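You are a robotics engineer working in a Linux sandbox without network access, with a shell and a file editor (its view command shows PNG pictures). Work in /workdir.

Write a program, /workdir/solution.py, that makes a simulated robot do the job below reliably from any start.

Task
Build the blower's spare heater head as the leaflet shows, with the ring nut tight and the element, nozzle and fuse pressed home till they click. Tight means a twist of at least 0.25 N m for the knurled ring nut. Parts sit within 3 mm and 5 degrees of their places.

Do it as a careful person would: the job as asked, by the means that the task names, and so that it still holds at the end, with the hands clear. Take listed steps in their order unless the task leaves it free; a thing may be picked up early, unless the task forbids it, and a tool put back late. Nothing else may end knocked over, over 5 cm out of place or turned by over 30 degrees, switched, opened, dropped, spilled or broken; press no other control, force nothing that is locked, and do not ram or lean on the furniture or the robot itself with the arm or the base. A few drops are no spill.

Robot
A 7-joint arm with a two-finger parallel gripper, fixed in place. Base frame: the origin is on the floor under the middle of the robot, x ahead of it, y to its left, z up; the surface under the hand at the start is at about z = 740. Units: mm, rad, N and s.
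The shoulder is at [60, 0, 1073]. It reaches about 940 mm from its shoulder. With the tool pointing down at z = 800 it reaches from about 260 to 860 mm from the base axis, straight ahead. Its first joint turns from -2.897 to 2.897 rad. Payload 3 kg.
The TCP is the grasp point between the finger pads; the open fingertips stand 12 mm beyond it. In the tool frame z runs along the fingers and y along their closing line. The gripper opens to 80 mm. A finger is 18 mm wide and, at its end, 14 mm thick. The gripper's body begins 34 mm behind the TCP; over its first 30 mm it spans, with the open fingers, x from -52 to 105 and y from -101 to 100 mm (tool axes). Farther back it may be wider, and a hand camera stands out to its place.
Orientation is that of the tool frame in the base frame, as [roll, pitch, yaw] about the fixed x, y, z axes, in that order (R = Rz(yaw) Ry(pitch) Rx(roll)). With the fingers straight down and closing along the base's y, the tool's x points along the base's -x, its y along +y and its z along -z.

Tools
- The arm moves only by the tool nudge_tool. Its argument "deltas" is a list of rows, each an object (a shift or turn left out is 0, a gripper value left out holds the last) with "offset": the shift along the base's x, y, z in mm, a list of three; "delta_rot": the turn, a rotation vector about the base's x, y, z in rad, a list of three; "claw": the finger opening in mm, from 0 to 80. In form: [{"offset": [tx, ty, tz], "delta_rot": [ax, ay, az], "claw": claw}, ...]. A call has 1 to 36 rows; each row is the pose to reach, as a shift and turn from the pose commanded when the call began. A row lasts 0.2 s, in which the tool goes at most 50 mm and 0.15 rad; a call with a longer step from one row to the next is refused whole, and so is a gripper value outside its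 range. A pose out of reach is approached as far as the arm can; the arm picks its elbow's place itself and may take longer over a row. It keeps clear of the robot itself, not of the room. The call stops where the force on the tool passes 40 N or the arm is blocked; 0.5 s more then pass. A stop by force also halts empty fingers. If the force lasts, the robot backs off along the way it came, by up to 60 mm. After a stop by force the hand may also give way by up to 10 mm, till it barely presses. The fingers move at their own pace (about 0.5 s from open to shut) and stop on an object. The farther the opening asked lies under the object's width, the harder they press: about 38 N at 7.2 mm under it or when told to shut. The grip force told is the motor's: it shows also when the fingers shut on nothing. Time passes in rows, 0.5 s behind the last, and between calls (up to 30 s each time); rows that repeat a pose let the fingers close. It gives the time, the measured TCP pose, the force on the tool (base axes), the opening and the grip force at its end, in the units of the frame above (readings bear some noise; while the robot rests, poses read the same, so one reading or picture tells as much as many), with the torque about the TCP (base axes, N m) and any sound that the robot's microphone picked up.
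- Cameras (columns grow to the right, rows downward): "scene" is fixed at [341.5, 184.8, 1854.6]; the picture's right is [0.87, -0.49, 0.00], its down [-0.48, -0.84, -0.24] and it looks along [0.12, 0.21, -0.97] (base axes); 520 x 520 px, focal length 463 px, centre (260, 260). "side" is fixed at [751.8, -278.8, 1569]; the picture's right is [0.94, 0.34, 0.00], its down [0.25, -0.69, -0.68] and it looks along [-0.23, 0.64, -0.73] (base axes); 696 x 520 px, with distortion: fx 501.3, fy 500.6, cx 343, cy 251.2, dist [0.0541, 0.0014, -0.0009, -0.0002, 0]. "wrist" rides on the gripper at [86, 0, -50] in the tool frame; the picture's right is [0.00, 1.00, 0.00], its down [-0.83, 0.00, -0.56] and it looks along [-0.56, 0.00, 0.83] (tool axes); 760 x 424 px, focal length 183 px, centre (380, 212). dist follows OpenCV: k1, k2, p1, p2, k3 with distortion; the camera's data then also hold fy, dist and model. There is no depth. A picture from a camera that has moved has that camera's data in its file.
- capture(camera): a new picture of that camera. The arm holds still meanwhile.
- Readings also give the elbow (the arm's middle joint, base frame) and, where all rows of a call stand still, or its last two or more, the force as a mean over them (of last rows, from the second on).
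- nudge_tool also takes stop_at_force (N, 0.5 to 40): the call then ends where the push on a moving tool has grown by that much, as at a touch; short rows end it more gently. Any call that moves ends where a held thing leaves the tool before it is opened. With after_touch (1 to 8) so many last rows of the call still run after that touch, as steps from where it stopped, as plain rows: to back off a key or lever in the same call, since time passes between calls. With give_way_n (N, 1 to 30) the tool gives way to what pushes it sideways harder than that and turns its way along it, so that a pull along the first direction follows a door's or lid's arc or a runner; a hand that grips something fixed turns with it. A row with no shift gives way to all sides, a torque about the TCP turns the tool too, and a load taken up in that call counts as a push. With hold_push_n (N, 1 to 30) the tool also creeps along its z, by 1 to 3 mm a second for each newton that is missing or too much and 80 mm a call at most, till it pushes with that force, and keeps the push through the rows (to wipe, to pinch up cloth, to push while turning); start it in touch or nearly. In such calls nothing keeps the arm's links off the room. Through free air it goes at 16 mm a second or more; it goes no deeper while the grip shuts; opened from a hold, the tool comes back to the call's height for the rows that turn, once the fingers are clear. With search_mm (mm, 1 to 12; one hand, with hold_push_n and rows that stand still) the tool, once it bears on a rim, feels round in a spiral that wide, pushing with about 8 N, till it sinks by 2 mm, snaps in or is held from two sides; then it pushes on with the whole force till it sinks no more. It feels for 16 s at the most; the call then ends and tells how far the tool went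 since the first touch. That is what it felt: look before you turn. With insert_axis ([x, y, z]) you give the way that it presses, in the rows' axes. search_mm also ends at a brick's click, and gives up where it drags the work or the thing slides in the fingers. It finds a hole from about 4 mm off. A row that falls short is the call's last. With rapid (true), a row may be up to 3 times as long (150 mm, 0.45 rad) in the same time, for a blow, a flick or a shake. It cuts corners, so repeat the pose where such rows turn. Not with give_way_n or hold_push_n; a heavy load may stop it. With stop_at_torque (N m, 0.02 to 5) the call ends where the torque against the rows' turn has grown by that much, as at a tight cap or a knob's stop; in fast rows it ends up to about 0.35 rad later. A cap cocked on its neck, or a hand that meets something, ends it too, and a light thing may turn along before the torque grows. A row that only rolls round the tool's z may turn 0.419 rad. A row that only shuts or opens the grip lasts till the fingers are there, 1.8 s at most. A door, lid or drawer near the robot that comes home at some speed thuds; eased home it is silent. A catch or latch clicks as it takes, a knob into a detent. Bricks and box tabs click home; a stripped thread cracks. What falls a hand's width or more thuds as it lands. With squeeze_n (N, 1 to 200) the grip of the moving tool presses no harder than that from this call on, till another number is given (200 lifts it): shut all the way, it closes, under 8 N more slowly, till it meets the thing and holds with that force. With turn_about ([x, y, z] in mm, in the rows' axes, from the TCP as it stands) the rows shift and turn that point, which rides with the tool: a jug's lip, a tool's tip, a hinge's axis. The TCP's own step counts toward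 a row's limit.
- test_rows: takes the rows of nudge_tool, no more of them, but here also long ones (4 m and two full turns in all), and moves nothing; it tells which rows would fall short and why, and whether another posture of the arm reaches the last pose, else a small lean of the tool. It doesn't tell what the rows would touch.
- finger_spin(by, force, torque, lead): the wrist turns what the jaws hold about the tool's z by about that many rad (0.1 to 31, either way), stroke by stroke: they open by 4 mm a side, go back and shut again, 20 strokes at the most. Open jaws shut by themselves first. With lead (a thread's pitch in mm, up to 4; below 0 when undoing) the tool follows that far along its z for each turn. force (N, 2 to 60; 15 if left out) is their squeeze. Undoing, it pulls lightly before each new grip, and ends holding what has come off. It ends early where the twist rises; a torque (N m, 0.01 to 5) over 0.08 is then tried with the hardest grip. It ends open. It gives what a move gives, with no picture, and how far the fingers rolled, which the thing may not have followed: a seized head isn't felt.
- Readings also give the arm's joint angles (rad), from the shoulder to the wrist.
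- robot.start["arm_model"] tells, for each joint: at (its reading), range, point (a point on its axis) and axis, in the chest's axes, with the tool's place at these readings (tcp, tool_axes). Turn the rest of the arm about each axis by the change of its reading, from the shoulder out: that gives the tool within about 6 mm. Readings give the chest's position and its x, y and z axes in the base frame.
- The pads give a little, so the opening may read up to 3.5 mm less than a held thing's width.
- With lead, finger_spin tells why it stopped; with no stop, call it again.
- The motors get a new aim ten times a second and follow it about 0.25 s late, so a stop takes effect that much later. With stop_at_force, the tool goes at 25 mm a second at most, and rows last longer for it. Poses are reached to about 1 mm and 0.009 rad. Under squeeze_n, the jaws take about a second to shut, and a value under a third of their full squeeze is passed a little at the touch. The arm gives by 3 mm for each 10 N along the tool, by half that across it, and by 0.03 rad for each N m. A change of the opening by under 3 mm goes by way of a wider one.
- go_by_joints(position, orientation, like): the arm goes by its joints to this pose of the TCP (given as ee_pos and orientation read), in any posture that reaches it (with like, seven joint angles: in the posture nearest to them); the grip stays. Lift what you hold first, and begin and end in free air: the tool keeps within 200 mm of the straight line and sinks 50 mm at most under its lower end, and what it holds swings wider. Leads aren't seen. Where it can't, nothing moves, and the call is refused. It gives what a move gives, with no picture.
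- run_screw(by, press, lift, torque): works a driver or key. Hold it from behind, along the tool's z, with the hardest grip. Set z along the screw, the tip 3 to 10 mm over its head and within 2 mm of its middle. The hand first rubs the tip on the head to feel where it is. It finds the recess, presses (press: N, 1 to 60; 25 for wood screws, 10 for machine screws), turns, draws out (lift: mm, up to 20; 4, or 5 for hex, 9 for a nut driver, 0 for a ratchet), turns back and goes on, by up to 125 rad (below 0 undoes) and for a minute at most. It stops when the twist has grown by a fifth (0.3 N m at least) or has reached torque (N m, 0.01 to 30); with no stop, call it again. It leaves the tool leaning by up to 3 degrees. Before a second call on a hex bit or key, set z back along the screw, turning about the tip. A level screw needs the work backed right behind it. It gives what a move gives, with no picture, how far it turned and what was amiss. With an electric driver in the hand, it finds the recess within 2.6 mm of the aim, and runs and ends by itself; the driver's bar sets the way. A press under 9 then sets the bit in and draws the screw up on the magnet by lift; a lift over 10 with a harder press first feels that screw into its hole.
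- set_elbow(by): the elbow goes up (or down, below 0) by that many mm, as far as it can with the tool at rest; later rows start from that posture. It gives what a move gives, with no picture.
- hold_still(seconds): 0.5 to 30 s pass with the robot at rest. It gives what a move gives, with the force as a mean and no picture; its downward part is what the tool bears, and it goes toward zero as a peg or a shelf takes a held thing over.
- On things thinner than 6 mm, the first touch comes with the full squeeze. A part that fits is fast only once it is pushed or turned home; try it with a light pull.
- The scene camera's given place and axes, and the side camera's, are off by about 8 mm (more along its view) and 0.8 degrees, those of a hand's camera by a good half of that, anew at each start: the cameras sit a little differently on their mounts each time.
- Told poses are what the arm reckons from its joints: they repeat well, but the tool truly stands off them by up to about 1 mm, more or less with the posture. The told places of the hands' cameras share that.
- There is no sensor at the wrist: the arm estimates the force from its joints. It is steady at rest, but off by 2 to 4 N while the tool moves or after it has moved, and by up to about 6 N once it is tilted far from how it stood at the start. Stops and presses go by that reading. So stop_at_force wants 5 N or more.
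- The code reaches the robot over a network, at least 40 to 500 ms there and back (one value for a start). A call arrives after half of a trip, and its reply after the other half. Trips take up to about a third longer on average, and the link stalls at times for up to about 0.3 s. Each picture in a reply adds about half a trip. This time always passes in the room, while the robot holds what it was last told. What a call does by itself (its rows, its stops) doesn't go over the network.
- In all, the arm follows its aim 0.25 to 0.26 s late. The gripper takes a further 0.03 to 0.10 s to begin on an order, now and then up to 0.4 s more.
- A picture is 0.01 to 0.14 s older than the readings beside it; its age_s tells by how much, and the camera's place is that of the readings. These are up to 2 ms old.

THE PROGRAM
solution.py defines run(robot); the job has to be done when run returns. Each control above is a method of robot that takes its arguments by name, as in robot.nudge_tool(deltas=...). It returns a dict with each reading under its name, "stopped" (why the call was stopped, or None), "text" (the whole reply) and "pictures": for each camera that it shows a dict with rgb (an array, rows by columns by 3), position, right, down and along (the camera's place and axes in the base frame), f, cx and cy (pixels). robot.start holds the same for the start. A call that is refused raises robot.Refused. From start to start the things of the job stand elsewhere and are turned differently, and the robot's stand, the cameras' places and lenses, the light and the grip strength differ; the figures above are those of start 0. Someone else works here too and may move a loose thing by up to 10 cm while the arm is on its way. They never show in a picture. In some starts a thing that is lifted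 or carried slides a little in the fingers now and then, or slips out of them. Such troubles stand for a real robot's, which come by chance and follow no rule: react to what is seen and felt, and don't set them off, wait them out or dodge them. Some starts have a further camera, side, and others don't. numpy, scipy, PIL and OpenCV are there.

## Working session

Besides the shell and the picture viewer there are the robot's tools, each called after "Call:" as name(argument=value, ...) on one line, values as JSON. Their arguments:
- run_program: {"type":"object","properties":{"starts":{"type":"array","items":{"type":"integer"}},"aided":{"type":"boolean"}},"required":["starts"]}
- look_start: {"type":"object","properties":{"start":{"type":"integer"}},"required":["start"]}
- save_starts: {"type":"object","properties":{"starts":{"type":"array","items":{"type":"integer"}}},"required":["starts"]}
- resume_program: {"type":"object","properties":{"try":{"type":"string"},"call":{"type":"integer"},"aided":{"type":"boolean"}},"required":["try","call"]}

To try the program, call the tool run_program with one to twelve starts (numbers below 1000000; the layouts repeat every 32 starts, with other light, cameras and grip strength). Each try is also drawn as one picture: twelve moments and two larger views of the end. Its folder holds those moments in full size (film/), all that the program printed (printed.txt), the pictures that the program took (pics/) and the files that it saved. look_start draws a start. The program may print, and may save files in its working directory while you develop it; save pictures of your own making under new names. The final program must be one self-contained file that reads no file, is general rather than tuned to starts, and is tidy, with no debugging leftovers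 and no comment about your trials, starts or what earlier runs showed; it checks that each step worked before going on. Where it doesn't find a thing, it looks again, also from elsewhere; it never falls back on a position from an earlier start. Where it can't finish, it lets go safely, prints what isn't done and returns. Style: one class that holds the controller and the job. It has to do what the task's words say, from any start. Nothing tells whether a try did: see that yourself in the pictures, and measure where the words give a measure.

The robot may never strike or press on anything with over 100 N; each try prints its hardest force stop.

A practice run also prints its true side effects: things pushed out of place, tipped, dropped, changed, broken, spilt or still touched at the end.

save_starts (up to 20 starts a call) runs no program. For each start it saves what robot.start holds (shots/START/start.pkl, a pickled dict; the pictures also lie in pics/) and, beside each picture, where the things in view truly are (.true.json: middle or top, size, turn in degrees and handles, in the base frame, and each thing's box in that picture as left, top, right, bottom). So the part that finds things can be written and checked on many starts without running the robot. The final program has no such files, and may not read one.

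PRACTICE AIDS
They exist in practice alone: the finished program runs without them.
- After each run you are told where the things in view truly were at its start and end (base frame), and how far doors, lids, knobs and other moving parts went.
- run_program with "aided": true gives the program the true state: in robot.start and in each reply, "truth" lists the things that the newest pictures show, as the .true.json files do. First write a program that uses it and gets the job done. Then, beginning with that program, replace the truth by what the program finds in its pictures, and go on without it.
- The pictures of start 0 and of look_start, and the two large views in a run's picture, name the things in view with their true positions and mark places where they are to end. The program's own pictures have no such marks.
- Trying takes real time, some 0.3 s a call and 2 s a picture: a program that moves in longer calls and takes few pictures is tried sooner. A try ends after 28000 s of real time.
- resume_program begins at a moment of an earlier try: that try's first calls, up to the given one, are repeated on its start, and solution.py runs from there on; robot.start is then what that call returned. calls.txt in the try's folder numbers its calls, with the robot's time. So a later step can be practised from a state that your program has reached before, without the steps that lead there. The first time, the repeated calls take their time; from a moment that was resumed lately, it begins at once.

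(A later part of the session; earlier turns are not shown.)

View /workdir/start0/pics/000_side.png

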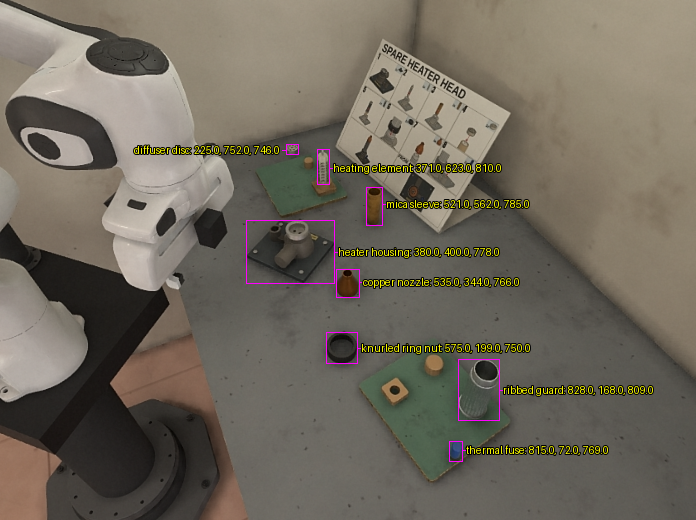

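```bash
cd /workdir && ./lg 022_start6 '.' 0 450 | grep -v "change_posture False\|travel FAILED" | cut -c1-200 | head -120
```

```text
 24 46.0 survey
 30 87.6 inspect element [674.7 450.2 810.2] y-98.8 t0.0 sup 0.67 Telement [675 451 810] y-99 t0 [751 869]
 33 93.5 confirm True element [675.2 450.1 810.1] y-98.8 t0.0 d[0.49 -0.09 -0.05] sup 0.66/82 Telement [675 451 810] y-99 t0 [751 869]
 39 105.2 measure_grip True w25.5 [0.1 -0. 90.06] ax-0.17 -> [-0.24 0.07 90.16] ax-0.05 near 0.70/69 best 0.71 n8 element [674.6 450. 869.8] y-98.8 t0.1 Telement [675 451 870] y-99 t0 [811 929]
 39 105.2 take element True w25.5 q[0.69 0.87 -0.08 1.18 0.08 1.09 -1.34]
 42 110.6 measure_grip True w25.5 [-0.24 0.07 90.16] ax-0.05 -> [-0.29 0.12 90.21] ax-0.04 near 0.71/69 best 0.71 n8 element [612.2 142.8 907.2] y-154.3 t0.3 Telement [612 143 907] y-154 t0 [848 966]
 42 110.6 confirm True housing [603.3 126.6 778.3] y-154.3 t0.0 d[0.07 -0.21 -0.02] sup 0.63/191 Thousing [604 127 778] y-154 t0 [740 816]
 42 110.6 line_up [612.5 142.12 740.3] q[0.61 0.25 -0.36 2.13 0.13 0.79 -0.81]
 52 132.0 lower True
 >> 56 137.5 ['heard: snap']
 58 140.3 press True z 884.5 foot [0.62 0.2 53.99] c1
 62 145.2 confirm True housing [603.4 126.5 778.3] y-154.3 t0.0 d[0.06 -0.08 -0.03] sup 0.61/198 Thousing [604 127 778] y-154 t0 [740 816]
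 62 145.2 confirm True element [613. 142. 853.3] y-154.3 t0.0 d[0.42 -0.01 0.01] sup 0.64/82 Telement [613 143 853] y-154 t0 [794 912]
 62 145.2 insert element True c1
 62 145.2 reclick c1
 68 158.8 inspect sleeve [569.2 360.4 785.2] y0.0 t0.0 sup 0.67 Tsleeve [569 361 785] y40 t0 [740 831]
 71 164.8 confirm True sleeve [569.3 360.5 785.3] y0.0 t0.0 d[0.08 0.03 0.02] sup 0.66/128 Tsleeve [569 361 785] y40 t0 [740 831]
 77 177.3 measure_grip True w32.6 [0.38 0. 68.34] ax-0.11 -> [0.13 0.02 68.38] ax0.08 near 0.71/68 best 0.71 n8 sleeve [569.2 360.2 845.1] y0.0 t0.2 Tsleeve [569 361 845] y40 t0 [800 891]
 77 177.3 take sleeve True w32.6 q[0.71 0.5 -0.1 1.94 0.08 0.71 -1.01]
 80 183.3 measure_grip True w32.6 [0.13 0.02 68.38] ax0.08 -> [-0.03 0.04 68.37] ax0.19 near 0.69/68 best 0.69 n8 sleeve [612.3 141.7 990.] y-4.3 t0.3 Tsleeve [612 142 990] y36 t1 [944 1036]
 80 183.3 confirm True housing [603.3 126.5 778.3] y-154.3 t0.0 d[-0.04 0.02 0.01] sup 0.63/194 Thousing [604 127 778] y-154 t0 [740 816]
 80 183.3 confirm True element [613.2 142.2 853.3] y-154.3 t0.0 d[0.27 0.1 0.02] sup 0.75/64 Telement [613 143 853] y-154 t0 [794 912]
 80 183.3 line_up [613.2 142.16 740.28] q[0.48 0.13 -0.24 2.06 0.03 0.96 -1.27]
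 89 206.1 lower True
 93 212.0 confirm True housing [603.5 127. 778.3] y-154.2 t0.0 d[0.14 0.47 0.02] sup 0.63/181 Thousing [604 127 778] y-154 t0 [740 816]
 93 212.0 confirm True sleeve [613.3 141.9 849.8] y-154.2 t0.0 d[0.65 -0.59 -0.05] sup 0.61/105 Tsleeve [614 142 849] y35 t0 [804 895]
 93 212.0 insert sleeve True c1
 93 212.0 reclick c1
 99 224.7 inspect disc [528.3 277.6 745.1] y-1.5 t0.0 sup 0.80 Tdisc [528 278 746] y-109 t0 [740 752]
 102 231.1 confirm True disc [528.1 277.8 745.1] y-1.5 t0.0 d[-0.19 0.18 -0.02] sup 0.81/67 Tdisc [528 278 746] y-109 t0 [740 752]
 108 243.8 measure_grip True w31.1 [0.03 0. 13.29] ax0.00 -> [-0.24 -0. 12.99] ax0.04 near 0.67/38 best 0.68 n4 disc [527.7 277.9 805.5] y-1.5 t0.1 Tdisc [528 278 806] y-108 t0 [800 813]
 108 243.8 take disc True w31.1 q[0.79 0.45 -0.23 2.23 0.22 0.48 -1.16]
 111 249.3 measure_grip True w31.1 [-0.24 -0. 12.99] ax0.04 -> [-0.31 -0. 12.96] ax0.05 near 0.67/38 best 0.67 n4 disc [612.4 142.4 949.5] y-4.0 t0.2 Tdisc [613 142 950] y-111 t0 [944 956]
 111 249.3 confirm True housing [603.5 126.7 778.3] y-154.2 t0.0 d[0.05 -0.27 0.] sup 0.61/179 Thousing [604 127 778] y-154 t0 [740 816]
 111 249.3 confirm True element [613.2 142.3 853.3] y-154.2 t0.0 d[-0.2 -0.07 -0.03] sup 0.65/44 Telement [613 143 853] y-154 t0 [794 912]
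 111 249.3 line_up [613.17 142.31 740.31] q[0.68 0.23 -0.43 2.12 0.13 0.82 -1.33]
 116 260.6 lower True
 120 265.2 confirm True housing [603.7 126.7 778.3] y-154.1 t0.0 d[0.13 -0.01 0.03] sup 0.63/179 Thousing [604 127 778] y-154 t0 [740 816]
 120 265.2 confirm True disc [613.2 141.8 901.7] y-154.1 t0.0 d[0.39 -0.51 -0.15] sup 0.67/64 Tdisc [613 142 902] y-111 t0 [896 908]
 120 265.2 insert disc True c1
 120 265.2 reclick c1
 126 278.5 inspect guard [790.6 60.6 800.5] y-0.0 t0.0 sup 0.66 Tguard [791 61 800] y-137 t0 [740 861]
 129 284.6 confirm True guard [790.8 60.9 800.3] y-0.0 t0.0 d[0.2 0.38 -0.16] sup 0.62/210 Tguard [791 61 800] y-137 t0 [740 861]
 135 296.8 measure_grip True w42.5 [0.11 -0. 94.17] ax-0.09 -> [0.31 0.02 94.33] ax-0.12 near 0.50/120 best 0.50 n8 guard [791.1 61.1 859.9] y0.0 t0.0 Tguard [791 61 860] y-137 t0 [800 921]
 135 296.8 take guard True w42.5 q[0.42 0.83 -0.47 1.37 0.4 1.03 -1.16]
 138 303.8 measure_grip True w42.5 [0.31 0.02 94.33] ax-0.12 -> [0.51 0.02 94.37] ax-0.18 near 0.50/120 best 0.50 n8 guard [612.3 142.7 1004.5] y-3.8 t0.2 Tguard [612 143 1005] y-141 t0 [944 1066]
 138 303.8 confirm True housing [603.4 126.7 778.3] y-154.1 t0.0 d[-0.24 -0.07 -0.] sup 0.64/186 Thousing [604 127 778] y-154 t0 [740 816]
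 138 303.8 confirm True sleeve [613.5 141.9 849.9] y-154.1 t0.0 d[0.25 0.29 0.07] sup 0.60/51 Tsleeve [614 142 849] y35 t0 [804 895]
 138 303.8 line_up [613.47 141.9 740.33] q[0.79 0.12 -0.55 2.03 0.07 1.01 -0.78]
 152 337.8 lower True
 156 343.7 confirm True housing [603.3 126.6 778.3] y-154.2 t0.0 d[-0.15 -0.1 0.] sup 0.60/158 Thousing [604 127 778] y-154 t0 [740 816]
 156 343.7 confirm True guard [613. 141.2 876.8] y-154.2 t0.0 d[0.58 -0.86 -0.05] sup 0.67/211 Tguard [614 142 877] y-141 t0 [816 937]
 156 343.7 insert guard True c1
 156 343.7 reclick c1
 162 357.0 inspect nut [604.5 -183.4 760.] y-0.0 t0.0 sup 0.67 Tnut [605 -183 759] y-111 t0 [749 770]
 165 367.9 confirm True nut [604.7 -183.4 759.9] y-0.0 t0.0 d[0.28 0.03 -0.02] sup 0.63/88 Tnut [605 -183 759] y-111 t0 [749 770]
 171 380.3 measure_grip True w57.0 [-12.1 -0. 14.] ax49.96 -> [-12.34 0.02 14.38] ax49.93 near 0.70/67 best 0.72 n6 nut [604.8 -183.1 819.4] y-0.0 t0.0 Tnut [605 -183 819] y-111 t0 [809 830]
 171 380.3 take nut True w57.0 q[-0.04 1.1 -0.56 1.13 0.5 1.93 -0.08]
 174 387.3 measure_grip True w57.0 [-12.34 0.02 14.38] ax49.93 -> [-12.4 0.04 14.55] ax49.94 near 0.72/67 best 0.72 n6 nut [612.2 141.9 979.1] y-4.0 t0.3 Tnut [612 142 979] y-115 t0 [968 990]
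 174 387.3 confirm None housing [603.3 126.6 778.3] y-154.2 t0.0 d[0. 0. 0.] sup 0.00/0 Thousing [604 127 778] y-154 t0 [740 816]
 174 387.3 confirm True guard [613.4 141.5 876.8] y-154.2 t0.0 d[0.41 0.27 -0.02] sup 0.79/104 Tguard [614 142 877] y-141 t0 [816 937]
 174 387.3 line_up [613.42 141.51 740.34] q[0.45 0.66 -0.52 1.46 0.71 1.91 0.45]
 192 425.4 lower True
 196 430.9 confirm True housing [603.2 126.4 778.3] y-154.2 t0.0 d[-0.08 -0.14 -0.03] sup 0.67/141 Thousing [604 127 778] y-154 t0 [740 816]
 196 430.9 confirm None nut [612.4 142. 820.6] y-154.2 t0.0 d[0. 0. 0.] sup 0.00/0 Tnut [613 143 820] y-115 t0 [810 831]
 196 430.9 insert nut True c1
 196 430.9 reclick c1
 196 430.9 plan_strokes 0 2.51 1.03
 200 446.9 confirm None housing [603.2 126.4 778.3] y-154.2 t0.0 d[0. 0. 0.] sup 0.00/0 Thousing [604 127 778] y-154 t0 [740 816]
 203 455.0 confirm None housing [603.2 126.4 778.3] y-154.2 t0.0 d[0. 0. 0.] sup 0.65/18 Thousing [604 127 778] y-154 t0 [740 816]
 206 458.9 confirm None housing [603.2 126.4 778.3] y-154.2 t0.0 d[0. 0. 0.] sup 0.72/17 Thousing [604 127 778] y-154 t0 [740 816]
 210 471.0 stroke True lag [0.5 0.3 0.] c1
 214 482.0 stroke True lag [0.1 0.3 -0.1] c1
 218 492.6 stroke True lag [-0.2 0.2 0.1] c1
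 222 503.8 stroke True lag [-0.5 -0.3 0.] c1
 226 515.0 stroke True lag [0.1 0.1 0.] c1
 230 526.1 stroke True lag [0.3 -0.4 0.3] c1
 234 536.6 stroke True lag [-0.2 -0.3 -0.1] c1
 238 547.5 stroke True lag [-0.1 -0.3 -0.3] c1
 242 557.9 stroke True lag [-0.1 -0.1 0.2] c1
 246 569.5 stroke True lag [-0.1 -0.3 0.] c1
 250 579.9 stroke True lag [-0.2 0.2 0.6] c1
 254 590.8 stroke True lag [-0.4 -0.6 0.1] c1
 258 601.3 stroke True lag [-0.2 -0.5 0.1] c1
 264 610.1 wrench -0.07
 268 621.7 stroke True lag [0.2 -0.3 -0.2] c1
 278 635.9 wrench 0.06
 282 647.3 stroke True lag [0.4 -0.2 0.5] c1
 292 662.0 wrench 0.19
 296 673.3 stroke True lag [0.1 0. -0.2] c1
 306 687.7 wrench 0.12
 310 699.8 stroke True lag [-0. -0.3 -0.2] c1
 320 714.4 wrench 0.00
 324 726.1 stroke True lag [-0.4 -0.6 0.] c1
 333 739.0 wrench 0.03
 337 749.9 stroke True lag [0.2 -0.3 0.] c1
 344 760.0 wrench 0.62
 345 763.4 tighten done
 351 780.1 inspect nozzle [802.5 -195.5 765.8] y0.0 t0.0 sup 0.64 Tnozzle [803 -195 766] y-134 t0 [740 792]
 354 786.0 confirm True nozzle [802.2 -195.8 765.8] y0.0 t0.0 d[-0.23 -0.28 0.04] sup 0.62/86 Tnozzle [803 -195 766] y-134 t0 [740 792]
 360 798.7 measure_grip True w45.1 [0.32 0. 20.71] ax-0.00 -> [0.12 0. 20.58] ax-0.01 near 0.61/28 best 0.66 n8 nozzle [802.2 -196.2 826.3] y0.0 t0.2 Tnozzle [803 -195 826] y-135 t0 [800 853]
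 360 798.7 take nozzle True w45.1 q[0.16 1.18 -0.73 1.08 0.75 1.13 -1.07]
 363 806.1 measure_grip True w45.1 [0.12 0. 20.58] ax-0.01 -> [0.08 -0. 20.55] ax-0.02 near 0.59/28 best 0.64 n8 nozzle [612.3 141.5 995.3] y-4.1 t0.1 Tnozzle [613 142 995] y-139 t0 [969 1021]
 363 806.1 confirm False housing [603.2 126.4 778.3] y-154.2 t0.0 d[0. 0. 0.] sup 0.26/156 Thousing [600 130 778] y-162 t0 [740 816]
 363 806.1 confirm True guard [610.3 143.2 876.7] y-154.2 t0.0 d[-3.01 1.82 -0.06] sup 0.65/128 Tguard [611 144 876] y-150 t0 [816 937]
 369 823.5 inspect housing [601.8 131.9 778.7] y-160.2 t0.0 sup 0.39 Thousing [600 130 778] y-162 t0 [740 816]
 372 829.6 measure_grip True w44.8 [0.08 -0. 20.55] ax-0.02 -> [1.7 0.03 23.31] ax-0.29 near 0.23/28 best 0.58 n9 nozzle [613.5 145.3 992.8] y94.8 t0.5 Tnozzle [611 149 989] y-40 t6 [960 1017]
 372 829.6 confirm True housing [599.1 131.5 778.8] y-160.4 t0.0 d[-2.68 -0.43 0.05] sup 0.50/134 Thousing [600 130 778] y-162 t0 [740 816]
 372 829.6 confirm True guard [607.9 147.2 877.1] y-160.4 t0.0 d[-0.04 -0.16 -0.03] sup 0.42/123 Tguard [611 144 876] y-150 t0 [816 937]
 372 829.6 line_up [607.92 147.24 740.78] q[2.42 -0.3 -2.12 2.08 -0.32 0.93 -1.69]
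 >> 377 840.6 ["stopped in row 5: F
 377 840.6 sink False to 195.6 foot [-1.6 1.58 198.9] off [0.32 0.29] lag [0.3 0.2 0.] F[1.2 -0.8 -0.4] c1
 >> 379 844.5 ["stopped in row 6: F
 379 844.5 sink False to 196.6 foot [-1.3 1.28 198.6] off [0.62 -0.01] lag [0.6 -0.2 0.] F[0. -0.8 -1.2] c1
 >> 381 848.4 ["stopped in row 6: F
 381 848.4 sink False to 196.3 foot [-1.6 1.58 198.4] off [0.32 0.29] lag [0.2 0.2 -0.] F[-0.1 -0.7 -0.2] c1
 >> 383 852.5 ["stopped in row 6: F
 383 852.5 sink False to 196.2 foot [-1. 2.08 198.4] off [0.43 0.29] lag [0.1 0.4 0.] F[0.8 -0.6 0.5] c1
 >> 385 856.4 ["stopped in row 6: F
 385 856.4 sink False to 196.3 foot [-1.9 2.48 198.5] off [0.51 0.69] lag [0.3 0.6 -0.] F[1.6 -1.1 -0.1] c1
```

```bash
cd /workdir && ls runs; ls runs/022_start6; cat dev/e10.py dev/e11.py; for r in 013 014 015; do echo == $r; tail -n 32 runs/${r}_start1/printed.txt | cut -c1-190; done
```

```text
003_start2
004_start1
005_start11
006_start8
007_start8
008_start1
009_start1
010_start1
011_start1
012_start1
013_start1
014_start1
015_start1
016_start1
017_start1
018_start0
018_start1
018_start10
018_start11
018_start2
018_start3
018_start4
018_start5
018_start6
018_start7
018_start8
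018_start9
019_start12
019_start13
019_start14
019_start15
019_start16
019_start17
019_start18
019_start19
019_start20
019_start21
020_start6
021_start1
021_start21
021_start6
021_start8
022_start1
022_start21
022_start6
022_start8
calls.txt
film
film.png
log.txt
pics
printed.txt
shots.pkl
solution.py
def run(robot):
    b=B(robot); T=b.truth
    H=np.array([563.6,164.7,0])
    th=np.radians(78)
    def pose(beta,back,z): 
        return H+[np.cos(beta)*back,np.sin(beta)*back,z],ori(beta,-th)
    def arc(b0,b1,back,z,claw=None,step=0.12,hold=1,**kw):
        n=int(np.ceil(abs(b1-b0)/step))
        return b.send([pose(t,back,z) for t in list(np.linspace(b0,b1,n+1)[1:])+[b1]*hold],claw,**kw)
    b.cp,b.cR=pose(1.55,5,817)
    arc(1.55,2.45,5,817); b.show('back')
    be=2.45
    for press in (0,3,6):
        b.go(*pose(be,5,818)); b.show('free')
        b.grip(0,n=1,squeeze_n=200); b.show('grip')
        b.go(*pose(be,5,818-press)); b.show('press %d'%press)
        for k in range(5):
            arc(be,be-0.03,5,818-press); be-=0.03; b.show('turn'); b.tr('nut','housing')
        b.still(0.6); b.show('still')
        b.go(*pose(be,5,818)); b.show('unpress')
        b.grip(76,n=1); b.still(0.6); b.show('open'); b.tr('nut','housing')
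    b.go(*pose(be,80,830),claw=80); b.go(*pose(be,110,1000))
    b.go([520,200,1060],ori(1.0,-0.3)); b.go([480,-200,1000],ori(-0.5))
    b.cap(tag='nozzle'); c=np.array(T['nozzle']['centre']); R=ori(-0.5)
    b.go([c[0],c[1],830],R); b.go([c[0],c[1],761],R,step=6,stop_at_force=6); b.show('at nozzle'); b.cap(tag='at')
    b.grip(0,n=1); b.show('gripped'); b.tr('nozzle'); b.cap(tag='gripped')
    b.go([c[0],c[1],1000]); b.tr('nozzle'); b.show('up')
    R=ori(0.3)
    b.go(H+[0,0,1000],R); b.go(H+[0,0,975],R,step=8); b.cap(tag='over'); b.show('over'); b.tr('nozzle','guard'); b.cap('side')
    for k in range(22):
        o=b.go(b.cp-[0,0,1.5],hold=1); b.show('down'); b.tr('nozzle','guard')
        if 'snap' in o['text'] or o['stopped']: break
    b.go(b.cp-[0,0,1.5],hold=1); b.show('down'); b.tr('nozzle','guard')
    b.go(b.cp+[0,0,6],step=2); b.show('pull'); b.tr('nozzle','guard')
    b.go(b.p); b.grip(70,n=1); b.show('open'); b.tr('nozzle','guard','housing'); b.cap(tag='released')
    b.go(H+[0,0,1030]); b.cap(tag='above')
    b.save()
def run(robot):
    b=B(robot); T=b.truth
    H=np.array([563.6,164.7,0])
    def settle(name,z,R,claw):
        c=np.zeros(3)
        while np.linalg.norm(c-T[name]['centre'])>1.5:
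            c=np.array(T[name]['centre']); b.go([c[0],c[1],z],R,claw=claw); b.still(1.0); b.cap(tag='hover')
        return c
    R=ori(-0.5)
    b.joints([469,-295,900],R,like=b.last['joint angles']); b.cap(tag='nozzle')
    c=settle('nozzle',825,R,80)
    b.go([c[0],c[1],761],R,step=6,stop_at_force=6); b.show('at nozzle'); b.cap(tag='at')
    b.grip(0,n=1); b.show('gripped'); b.tr('nozzle'); b.cap(tag='gripped')
    assert b.last['width']>30
    b.go([c[0],c[1],1000]); b.tr('nozzle'); b.show('up')
    R=ori(0.3)
    b.go(H+[0,0,1000],R); b.go(H+[0,0,975],R,step=8); b.cap(tag='over'); b.show('over'); b.tr('nozzle','guard'); b.cap('side')
    b.go(H+[0,0,959],step=3)
    for k in range(16):
        o=b.go(b.cp-[0,0,2],hold=1); print(b.p,(b.p-b.cp).round(1),o['wrist_force'],o['width'],T['nozzle']['foot_top_z'],T['nozzle']['tilt'])
        if 'snap' in o['text'] or o['stopped']: break
    b.go(b.cp-[0,0,1.5],hold=1); b.show('down'); b.tr('nozzle','guard')
    b.go(b.p+[0,0,2],step=2); b.show('pull'); b.tr('nozzle','guard')
    b.go(b.p); b.grip(70,n=1); b.show('open'); b.tr('nozzle','guard','housing'); b.cap(tag='released')
    b.go(H+[0,0,1030]); b.cap(tag='above')
    th=np.radians(50); R=ori(0.3,-th)
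    c=np.array(T['fuse']['centre'])
    b.go([520,-20,1030],ori(0.3,-0.3)); b.go([c[0],c[1],900],R,claw=40); b.cap(tag='fuse')
    c=settle('fuse',815,R,40)
    b.go([c[0],c[1],777],R,step=6,stop_at_force=6); b.cap(tag='at fuse')
    b.grip(0,n=1); b.show('gripped'); b.tr('fuse'); b.cap(tag='gripped')
    b.go([c[0],c[1],860]); b.tr('fuse','housing'); b.show('up'); b.J()
    b.save()
== 013
open t 365.4 p [563.1 169.5 818.9] err [-0.5 -0.1 -0.1] [0.003 0.003 0.003] F [2.5, 1.3, 5.8] T [0.99, 0.07, -0.21] w 75.4 g 0.0
   H [563.46 164.6    0.  ]
grip t 369.8 p [559.9 167.7 817.9] err [ 0.3 -0.1 -0.1] [-0.    -0.001  0.002] F [1.4, 3.6, 0.6] T [0.15, 0.18, -0.27] w 56.8 g 10.1
turned None t 372.8 p [563.5 169.4 818. ] err [-0.1 -0.2  0. ] [0.    0.005 0.003] F [1.0, 2.5, 4.2] T [0.82, 0.16, -0.12] w 56.8 g 9.8
     T nut [564.0, 165.0, 815.0] y169.0 t0 [805.0, 826.0] | housing [549.0, 154.0, 778.0] y-178.0 t0 [740.0, 816.0]
open t 373.8 p [563.5 169.4 817.9] err [-0.1 -0.2 -0.1] [0.    0.005 0.004] F [1.0, 2.5, 4.1] T [0.81, 0.08, -0.11] w 75.7 g 0.0
   H [563.46 164.65   0.  ]
grip t 378.3 p [560.3 167.4 818.3] err [ 0.7 -0.4  0.3] [-0.001 -0.001  0.001] F [0.0, 3.6, 0.7] T [0.25, 0.2, -0.35] w 57.7 g 9.5
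turned None t 380.8 p [563.4 169.  818.1] err [-0.2 -0.6  0.1] [-0.002  0.004  0.001] F [0.2, 1.9, 5.7] T [0.86, 0.14, 0.04] w 57.7 g 9.6
     T nut [564.0, 165.0, 815.0] y117.0 t0 [804.0, 825.0] | housing [549.0, 154.0, 778.0] y-178.0 t0 [740.0, 816.0]
open t 381.8 p [563.4 169.1 818. ] err [-0.2 -0.5  0. ] [-0.002  0.004  0.001] F [0.1, 2.4, 5.4] T [0.88, -0.07, 0.0] w 75.7 g 0.1
   H [563.39 164.77   0.  ]
grip t 386.3 p [560.3 167.2 818.2] err [ 0.8 -0.8  0.2] [-0.002 -0.001  0.   ] F [0.4, 4.8, 2.5] T [0.32, 0.29, -0.45] w 57.4 g 9.5
turned None t 388.8 p [563.6 171.6 818.2] err [0.1 1.8 0.2] [ 0.005  0.005 -0.003] F [0.1, 3.9, 5.2] T [0.98, -0.16, -0.05] w 56.0 g 9.8
     T nut [564.0, 165.0, 814.0] y72.0 t0 [804.0, 825.0] | housing [549.0, 154.0, 778.0] y-178.0 t0 [740.0, 816.0]
open t 389.8 p [564.1 169.5 818. ] err [ 0.6 -0.3  0. ] [ 0.004 -0.004 -0.002] F [1.0, 1.2, 4.5] T [0.86, 0.0, 0.0] w 76.0 g 0.0
   H [563.39 164.77   0.  ]
grip t 394.3 p [560.1 167.5 817.4] err [ 0.6 -0.5  0.4] [0.001 0.001 0.002] F [0.8, 5.2, 1.0] T [0.3, 0.2, -0.52] w 57.1 g 10.0
turned None t 397.3 p [563.5 169.2 817.5] err [ 0.  -0.6  0.5] [0.    0.003 0.004] F [-1.9, 0.4, 9.3] T [0.88, 0.19, 0.19] w 57.7 g 12.1
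     T nut [564.0, 165.0, 814.0] y61.0 t0 [804.0, 825.0] | housing [549.0, 154.0, 778.0] y-179.0 t0 [740.0, 816.0]
open t 398.7 p [563.5 169.2 817.4] err [ 0.  -0.6  0.4] [0.    0.003 0.005] F [0.2, 2.2, 5.4] T [0.96, 0.09, -0.06] w 75.7 g 0.0
   H [563.39 164.76   0.  ]
grip t 403.2 p [560.5 167.3 816.9] err [ 1.  -0.6 -0.1] [-0.001 -0.004  0.   ] F [1.5, 4.4, 0.7] T [0.23, 0.19, -0.55] w 56.8 g 9.6
turned None t 405.7 p [563.8 170.5 817.4] err [0.3 0.7 0.4] [-0.002  0.001  0.008] F [-0.6, 3.7, 4.7] T [0.84, -0.06, 0.18] w 57.7 g 12.0
     T nut [564.0, 165.0, 814.0] y57.0 t0 [804.0, 825.0] | housing [549.0, 155.0, 778.0] y-179.0 t0 [740.0, 816.0]
open t 406.5 p [563.6 169.4 817.2] err [ 0.1 -0.4  0.2] [-0.002  0.001  0.001] F [2.0, 2.5, 4.7] T [0.86, -0.03, -0.28] w 75.7 g 0.1
   H [563.53 164.67   0.  ]
grip t 411.0 p [560.  167.8 817.1] err [ 0.3 -0.1  0.1] [-0.002 -0.     0.001] F [2.2, 3.8, 0.7] T [0.19, 0.14, -0.48] w 57.4 g 9.9
turned None t 414.4 p [563.7 169.  816.9] err [ 0.1 -0.7 -0.1] [ 0.003 -0.001  0.01 ] F [-0.1, 0.1, 4.9] T [0.89, -0.03, 0.13] w 57.4 g 13.4
     T nut [564.0, 165.0, 814.0] y55.0 t0 [804.0, 825.0] | housing [549.0, 155.0, 778.0] y179.0 t0 [740.0, 816.0]
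open t 415.4 p [564.  169.2 816.8] err [ 0.4 -0.5 -0.2] [ 0.003 -0.001  0.   ] F [2.3, 1.1, 4.4] T [0.94, 0.02, -0.17] w 75.4 g 0.0
   H [563.6  164.72   0.  ]
== 014
down t 496.1 p [564.2 164.8 959.6] err [ 0.6  0.1 -0.4] [ 0.003  0.001 -0.003] F [0.4, 1.4, 1.0] T [-0.08, 0.01, 0.36] w 0.0 g 25.5
     T nozzle [409.0, -256.0, 766.0] y-72.0 t0 [740.0, 792.0] | guard [563.0, 165.0, 876.0] y-139.0 t0 [816.0, 937.0]
down t 497.1 p [564.  165.  958.4] err [ 0.4  0.3 -0.1] [ 0.003  0.001 -0.003] F [0.6, 1.2, 1.3] T [-0.13, 0.08, 0.31] w 0.0 g 25.5
     T nozzle [409.0, -256.0, 766.0] y-72.0 t0 [740.0, 792.0] | guard [563.0, 165.0, 876.0] y-139.0 t0 [816.0, 937.0]
down t 498.1 p [564.1 163.8 957.2] err [ 0.5 -0.9  0.2] [ 0.003  0.001 -0.003] F [0.8, 1.3, 0.5] T [-0.08, 0.14, 0.21] w 0.0 g 25.5
     T nozzle [409.0, -256.0, 766.0] y-72.0 t0 [740.0, 792.0] | guard [563.0, 165.0, 876.0] y-139.0 t0 [816.0, 937.0]
down t 499.2 p [564.  163.8 955.1] err [ 0.4 -0.9 -0.4] [ 0.003  0.001 -0.003] F [0.4, 0.5, 0.3] T [0.03, -0.04, 0.18] w 0.0 g 26.1
     T nozzle [409.0, -256.0, 766.0] y-72.0 t0 [740.0, 792.0] | guard [563.0, 165.0, 876.0] y-139.0 t0 [816.0, 937.0]
down t 500.3 p [564.  164.1 953.9] err [ 0.4 -0.6 -0.1] [ 0.003  0.001 -0.003] F [0.5, 0.4, 0.2] T [0.05, -0.08, 0.18] w 0.0 g 25.4
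     T nozzle [409.0, -256.0, 766.0] y-72.0 t0 [740.0, 792.0] | guard [563.0, 165.0, 876.0] y-139.0 t0 [816.0, 937.0]
down t 501.3 p [564.1 163.9 952.9] err [ 0.5 -0.8  0.4] [ 0.003  0.001 -0.003] F [1.0, 0.5, 0.3] T [-0.03, -0.05, 0.14] w 0.0 g 24.9
     T nozzle [409.0, -256.0, 766.0] y-72.0 t0 [740.0, 792.0] | guard [563.0, 165.0, 876.0] y-139.0 t0 [816.0, 937.0]
down t 502.4 p [564.3 164.1 950.6] err [ 0.7 -0.6 -0.4] [ 0.003  0.001 -0.003] F [0.9, 1.1, 0.3] T [0.09, -0.01, 0.17] w 0.0 g 25.0
     T nozzle [409.0, -256.0, 766.0] y-72.0 t0 [740.0, 792.0] | guard [563.0, 165.0, 876.0] y-139.0 t0 [816.0, 937.0]
down t 503.4 p [564.4 164.  949.9] err [ 0.8 -0.7  0.4] [ 0.003  0.001 -0.003] F [1.0, 1.0, 0.4] T [0.1, 0.0, 0.11] w 0.0 g 25.4
     T nozzle [409.0, -256.0, 766.0] y-72.0 t0 [740.0, 792.0] | guard [563.0, 165.0, 876.0] y-139.0 t0 [816.0, 937.0]
down t 504.6 p [564.4 164.  947.7] err [ 0.8 -0.7 -0.3] [ 0.003  0.001 -0.003] F [1.3, 1.1, 1.1] T [0.09, 0.04, 0.11] w 0.0 g 26.3
     T nozzle [409.0, -256.0, 766.0] y-72.0 t0 [740.0, 792.0] | guard [563.0, 165.0, 876.0] y-139.0 t0 [816.0, 937.0]
down t 505.7 p [564.3 163.9 946.9] err [ 0.7 -0.8  0.4] [ 0.003  0.001 -0.003] F [0.8, 0.7, 1.0] T [0.07, 0.03, 0.15] w 0.0 g 26.4
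     T nozzle [409.0, -256.0, 766.0] y-72.0 t0 [740.0, 792.0] | guard [563.0, 165.0, 876.0] y-139.0 t0 [816.0, 937.0]
down t 506.7 p [564.3 164.  944.9] err [ 0.7 -0.7 -0.1] [ 0.003  0.001 -0.003] F [0.0, 0.8, 1.1] T [0.05, 0.04, 0.27] w 0.0 g 26.0
     T nozzle [409.0, -256.0, 766.0] y-72.0 t0 [740.0, 792.0] | guard [563.0, 165.0, 876.0] y-139.0 t0 [816.0, 937.0]
down t 507.8 p [564.  164.1 943.8] err [ 0.4 -0.6  0.3] [ 0.003  0.001 -0.003] F [0.5, 1.0, 1.2] T [0.08, 0.08, 0.22] w 0.0 g 25.9
     T nozzle [409.0, -256.0, 766.0] y-72.0 t0 [740.0, 792.0] | guard [563.0, 165.0, 876.0] y-139.0 t0 [816.0, 937.0]
down t 508.9 p [563.9 164.1 942.6] err [ 0.3 -0.6  0.6] [ 0.003  0.001 -0.003] F [1.0, 1.1, 1.7] T [0.1, 0.05, 0.18] w 0.0 g 25.9
     T nozzle [409.0, -256.0, 766.0] y-72.0 t0 [740.0, 792.0] | guard [563.0, 165.0, 876.0] y-139.0 t0 [816.0, 937.0]
down t 509.9 p [564.2 163.9 940. ] err [ 0.6 -0.8 -0.5] [ 0.003  0.001 -0.003] F [0.8, 1.5, 1.4] T [0.01, 0.06, 0.2] w 0.0 g 25.8
     T nozzle [409.0, -256.0, 766.0] y-72.0 t0 [740.0, 792.0] | guard [563.0, 165.0, 876.0] y-139.0 t0 [816.0, 937.0]
pull t 511.4 p [564.1 164.  946.2] err [ 0.5 -0.7 -0.3] [ 0.003  0.001 -0.003] F [0.9, 1.2, -0.1] T [0.01, 0.07, 0.03] w 0.0 g 26.3
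     T nozzle [409.0, -256.0, 766.0] y-72.0 t0 [740.0, 792.0] | guard [563.0, 165.0, 876.0] y-139.0 t0 [816.0, 937.0]
open t 518.4 p [563.9 165.3 946. ] err [-0.2  1.3 -0.2] [ 0.004 -0.001 -0.003] F [-0.7, 6.5, 0.1] T [0.03, -0.06, -0.05] w 5.5 g 0.1
     T nozzle [409.0, -256.0, 766.0] y-72.0 t0 [740.0, 792.0] | guard [563.0, 165.0, 876.0] y-139.0 t0 [816.0, 937.0] | housing [549.0, 155.0, 778.0] y180.0 t0 [740.0, 816.0]
== 015
down t 498.9 p [563.6 164.6 941. ] err [ 0.  -0.1  0. ] [ 0.002  0.    -0.001] F [0.6, 0.0, 0.0] T [0.03, 0.02, 0.17] w 0.0 g 25.8
     T nozzle [409.0, -256.0, 766.0] y-72.0 t0 [740.0, 792.0]
down t 499.9 p [563.5 164.4 939.1] err [-0.1 -0.3  0.1] [ 0.002  0.    -0.001] F [0.1, 0.0, 0.2] T [0.1, -0.1, 0.19] w 0.0 g 25.8
     T nozzle [409.0, -256.0, 766.0] y-72.0 t0 [740.0, 792.0]
down t 500.9 p [563.6 164.5 936.9] err [ 0.  -0.2 -0.1] [ 0.002  0.    -0.001] F [0.9, 0.8, -0.4] T [-0.01, 0.03, 0.17] w 0.0 g 25.9
     T nozzle [409.0, -256.0, 766.0] y-72.0 t0 [740.0, 792.0]
down t 502.0 p [563.5 164.5 935. ] err [-0.1 -0.2  0. ] [ 0.002  0.    -0.001] F [0.5, 1.3, -1.1] T [0.1, 0.08, 0.11] w 0.0 g 25.5
     T nozzle [409.0, -256.0, 766.0] y-72.0 t0 [740.0, 792.0]
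down t 503.1 p [563.7 164.5 933.1] err [ 0.1 -0.2  0.1] [ 0.002  0.    -0.001] F [0.6, 1.7, -0.7] T [0.01, 0.06, 0.08] w 0.0 g 25.5
     T nozzle [409.0, -256.0, 766.0] y-72.0 t0 [740.0, 792.0]
down t 504.1 p [563.8 164.4 930.9] err [ 0.2 -0.3 -0.1] [ 0.002  0.    -0.001] F [0.5, 2.1, -0.1] T [-0.08, 0.05, 0.11] w 0.0 g 26.2
     T nozzle [409.0, -256.0, 766.0] y-72.0 t0 [740.0, 792.0]
down t 505.2 p [563.9 164.6 930.5] err [ 0.3 -0.1  1.5] [ 0.001 -0.002 -0.001] F [0.0, 1.4, 3.3] T [-0.07, 0.02, 0.17] w 0.0 g 25.3
     T nozzle [409.0, -256.0, 766.0] y-72.0 t0 [740.0, 792.0]
down t 506.2 p [563.9 164.6 930.5] err [ 0.3 -0.1  3. ] [ 0.001 -0.001 -0.003] F [-1.8, 0.9, 6.6] T [-0.11, 0.01, 0.14] w 0.0 g 25.4
     T nozzle [409.0, -256.0, 766.0] y-72.0 t0 [740.0, 792.0] | guard [563.0, 165.0, 876.0] y-139.0 t0 [816.0, 937.0]
pull t 507.7 p [564.  164.7 932.8] err [0.1 0.1 0.3] [ 0.002  0.    -0.001] F [0.8, 1.5, -0.1] T [0.02, 0.05, 0.04] w 0.0 g 25.9
     T nozzle [409.0, -256.0, 766.0] y-72.0 t0 [740.0, 792.0] | guard [563.0, 165.0, 876.0] y-139.0 t0 [816.0, 937.0]
open t 514.4 p [563.3 165.3 932.6] err [-0.7  0.6 -0.2] [ 0.     0.    -0.003] F [-1.1, 4.5, 0.3] T [0.01, 0.13, 0.0] w 4.6 g 0.1
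     T nozzle [409.0, -256.0, 766.0] y-72.0 t0 [740.0, 792.0] | guard [563.0, 165.0, 876.0] y-139.0 t0 [816.0, 937.0] | housing [549.0, 155.0, 778.0] y179.0 t0 [740.0, 816.0]
   >> ['stopped in row 6: the force on the tool passed its limit at 42 N (the readings are from after the stop); the commanded pose is now the measured one']
     T fuse [477.0, 21.0, 761.0] y-75.0 t13 [739.0, 783.0]
   >> ['stopped in row 2: the force on the tool passed its limit at 54 N (the readings are from after the stop); the commanded pose is now the measured one']
     T fuse [475.0, 28.0, 749.0] y-26.0 t86 [737.0, 761.0]
   >> ['heard: pop', 'stopped in row 3: the force on the tool passed its limit at 40 N (the readings are from after the stop); the commanded pose is now the measured one']
   >> ["stopped in row 2: the force on the tool changed by as much as was asked; the commanded pose now lies on the row's line, as far along as the tool got"]
gripped t 525.3 p [503.3  17.  930.4] err [8.4 4.3 0.7] [0.004 0.019 0.049] F [3.0, 0.5, 4.4] T [0.38, -0.07, 0.07] w 0.0 g 26.0
     T fuse [477.0, 44.0, 748.0] y-17.0 t90 [738.0, 757.0]
   >> ['stopped in row 2: the force on the tool passed its limit at 60 N (the readings are from after the stop); the commanded pose is now the measured one']
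     T fuse [477.0, 44.0, 748.0] y-16.0 t90 [739.0, 757.0] | housing [509.0, 29.0, 789.0] y-175.0 t9 [738.0, 840.0]
up t 526.5 p [507.9  22.7 926.6] err [13.5  9.6 -1.3] [ 0.018 -0.031  0.044] F [2.8, -0.5, 6.5] T [0.38, -0.25, 0.05] w 0.0 g 0.0
     J [0.478, 0.223, -0.344, 2.164, -0.173, 1.295, -0.293] [202.1, 43.0, 1364.1]
```

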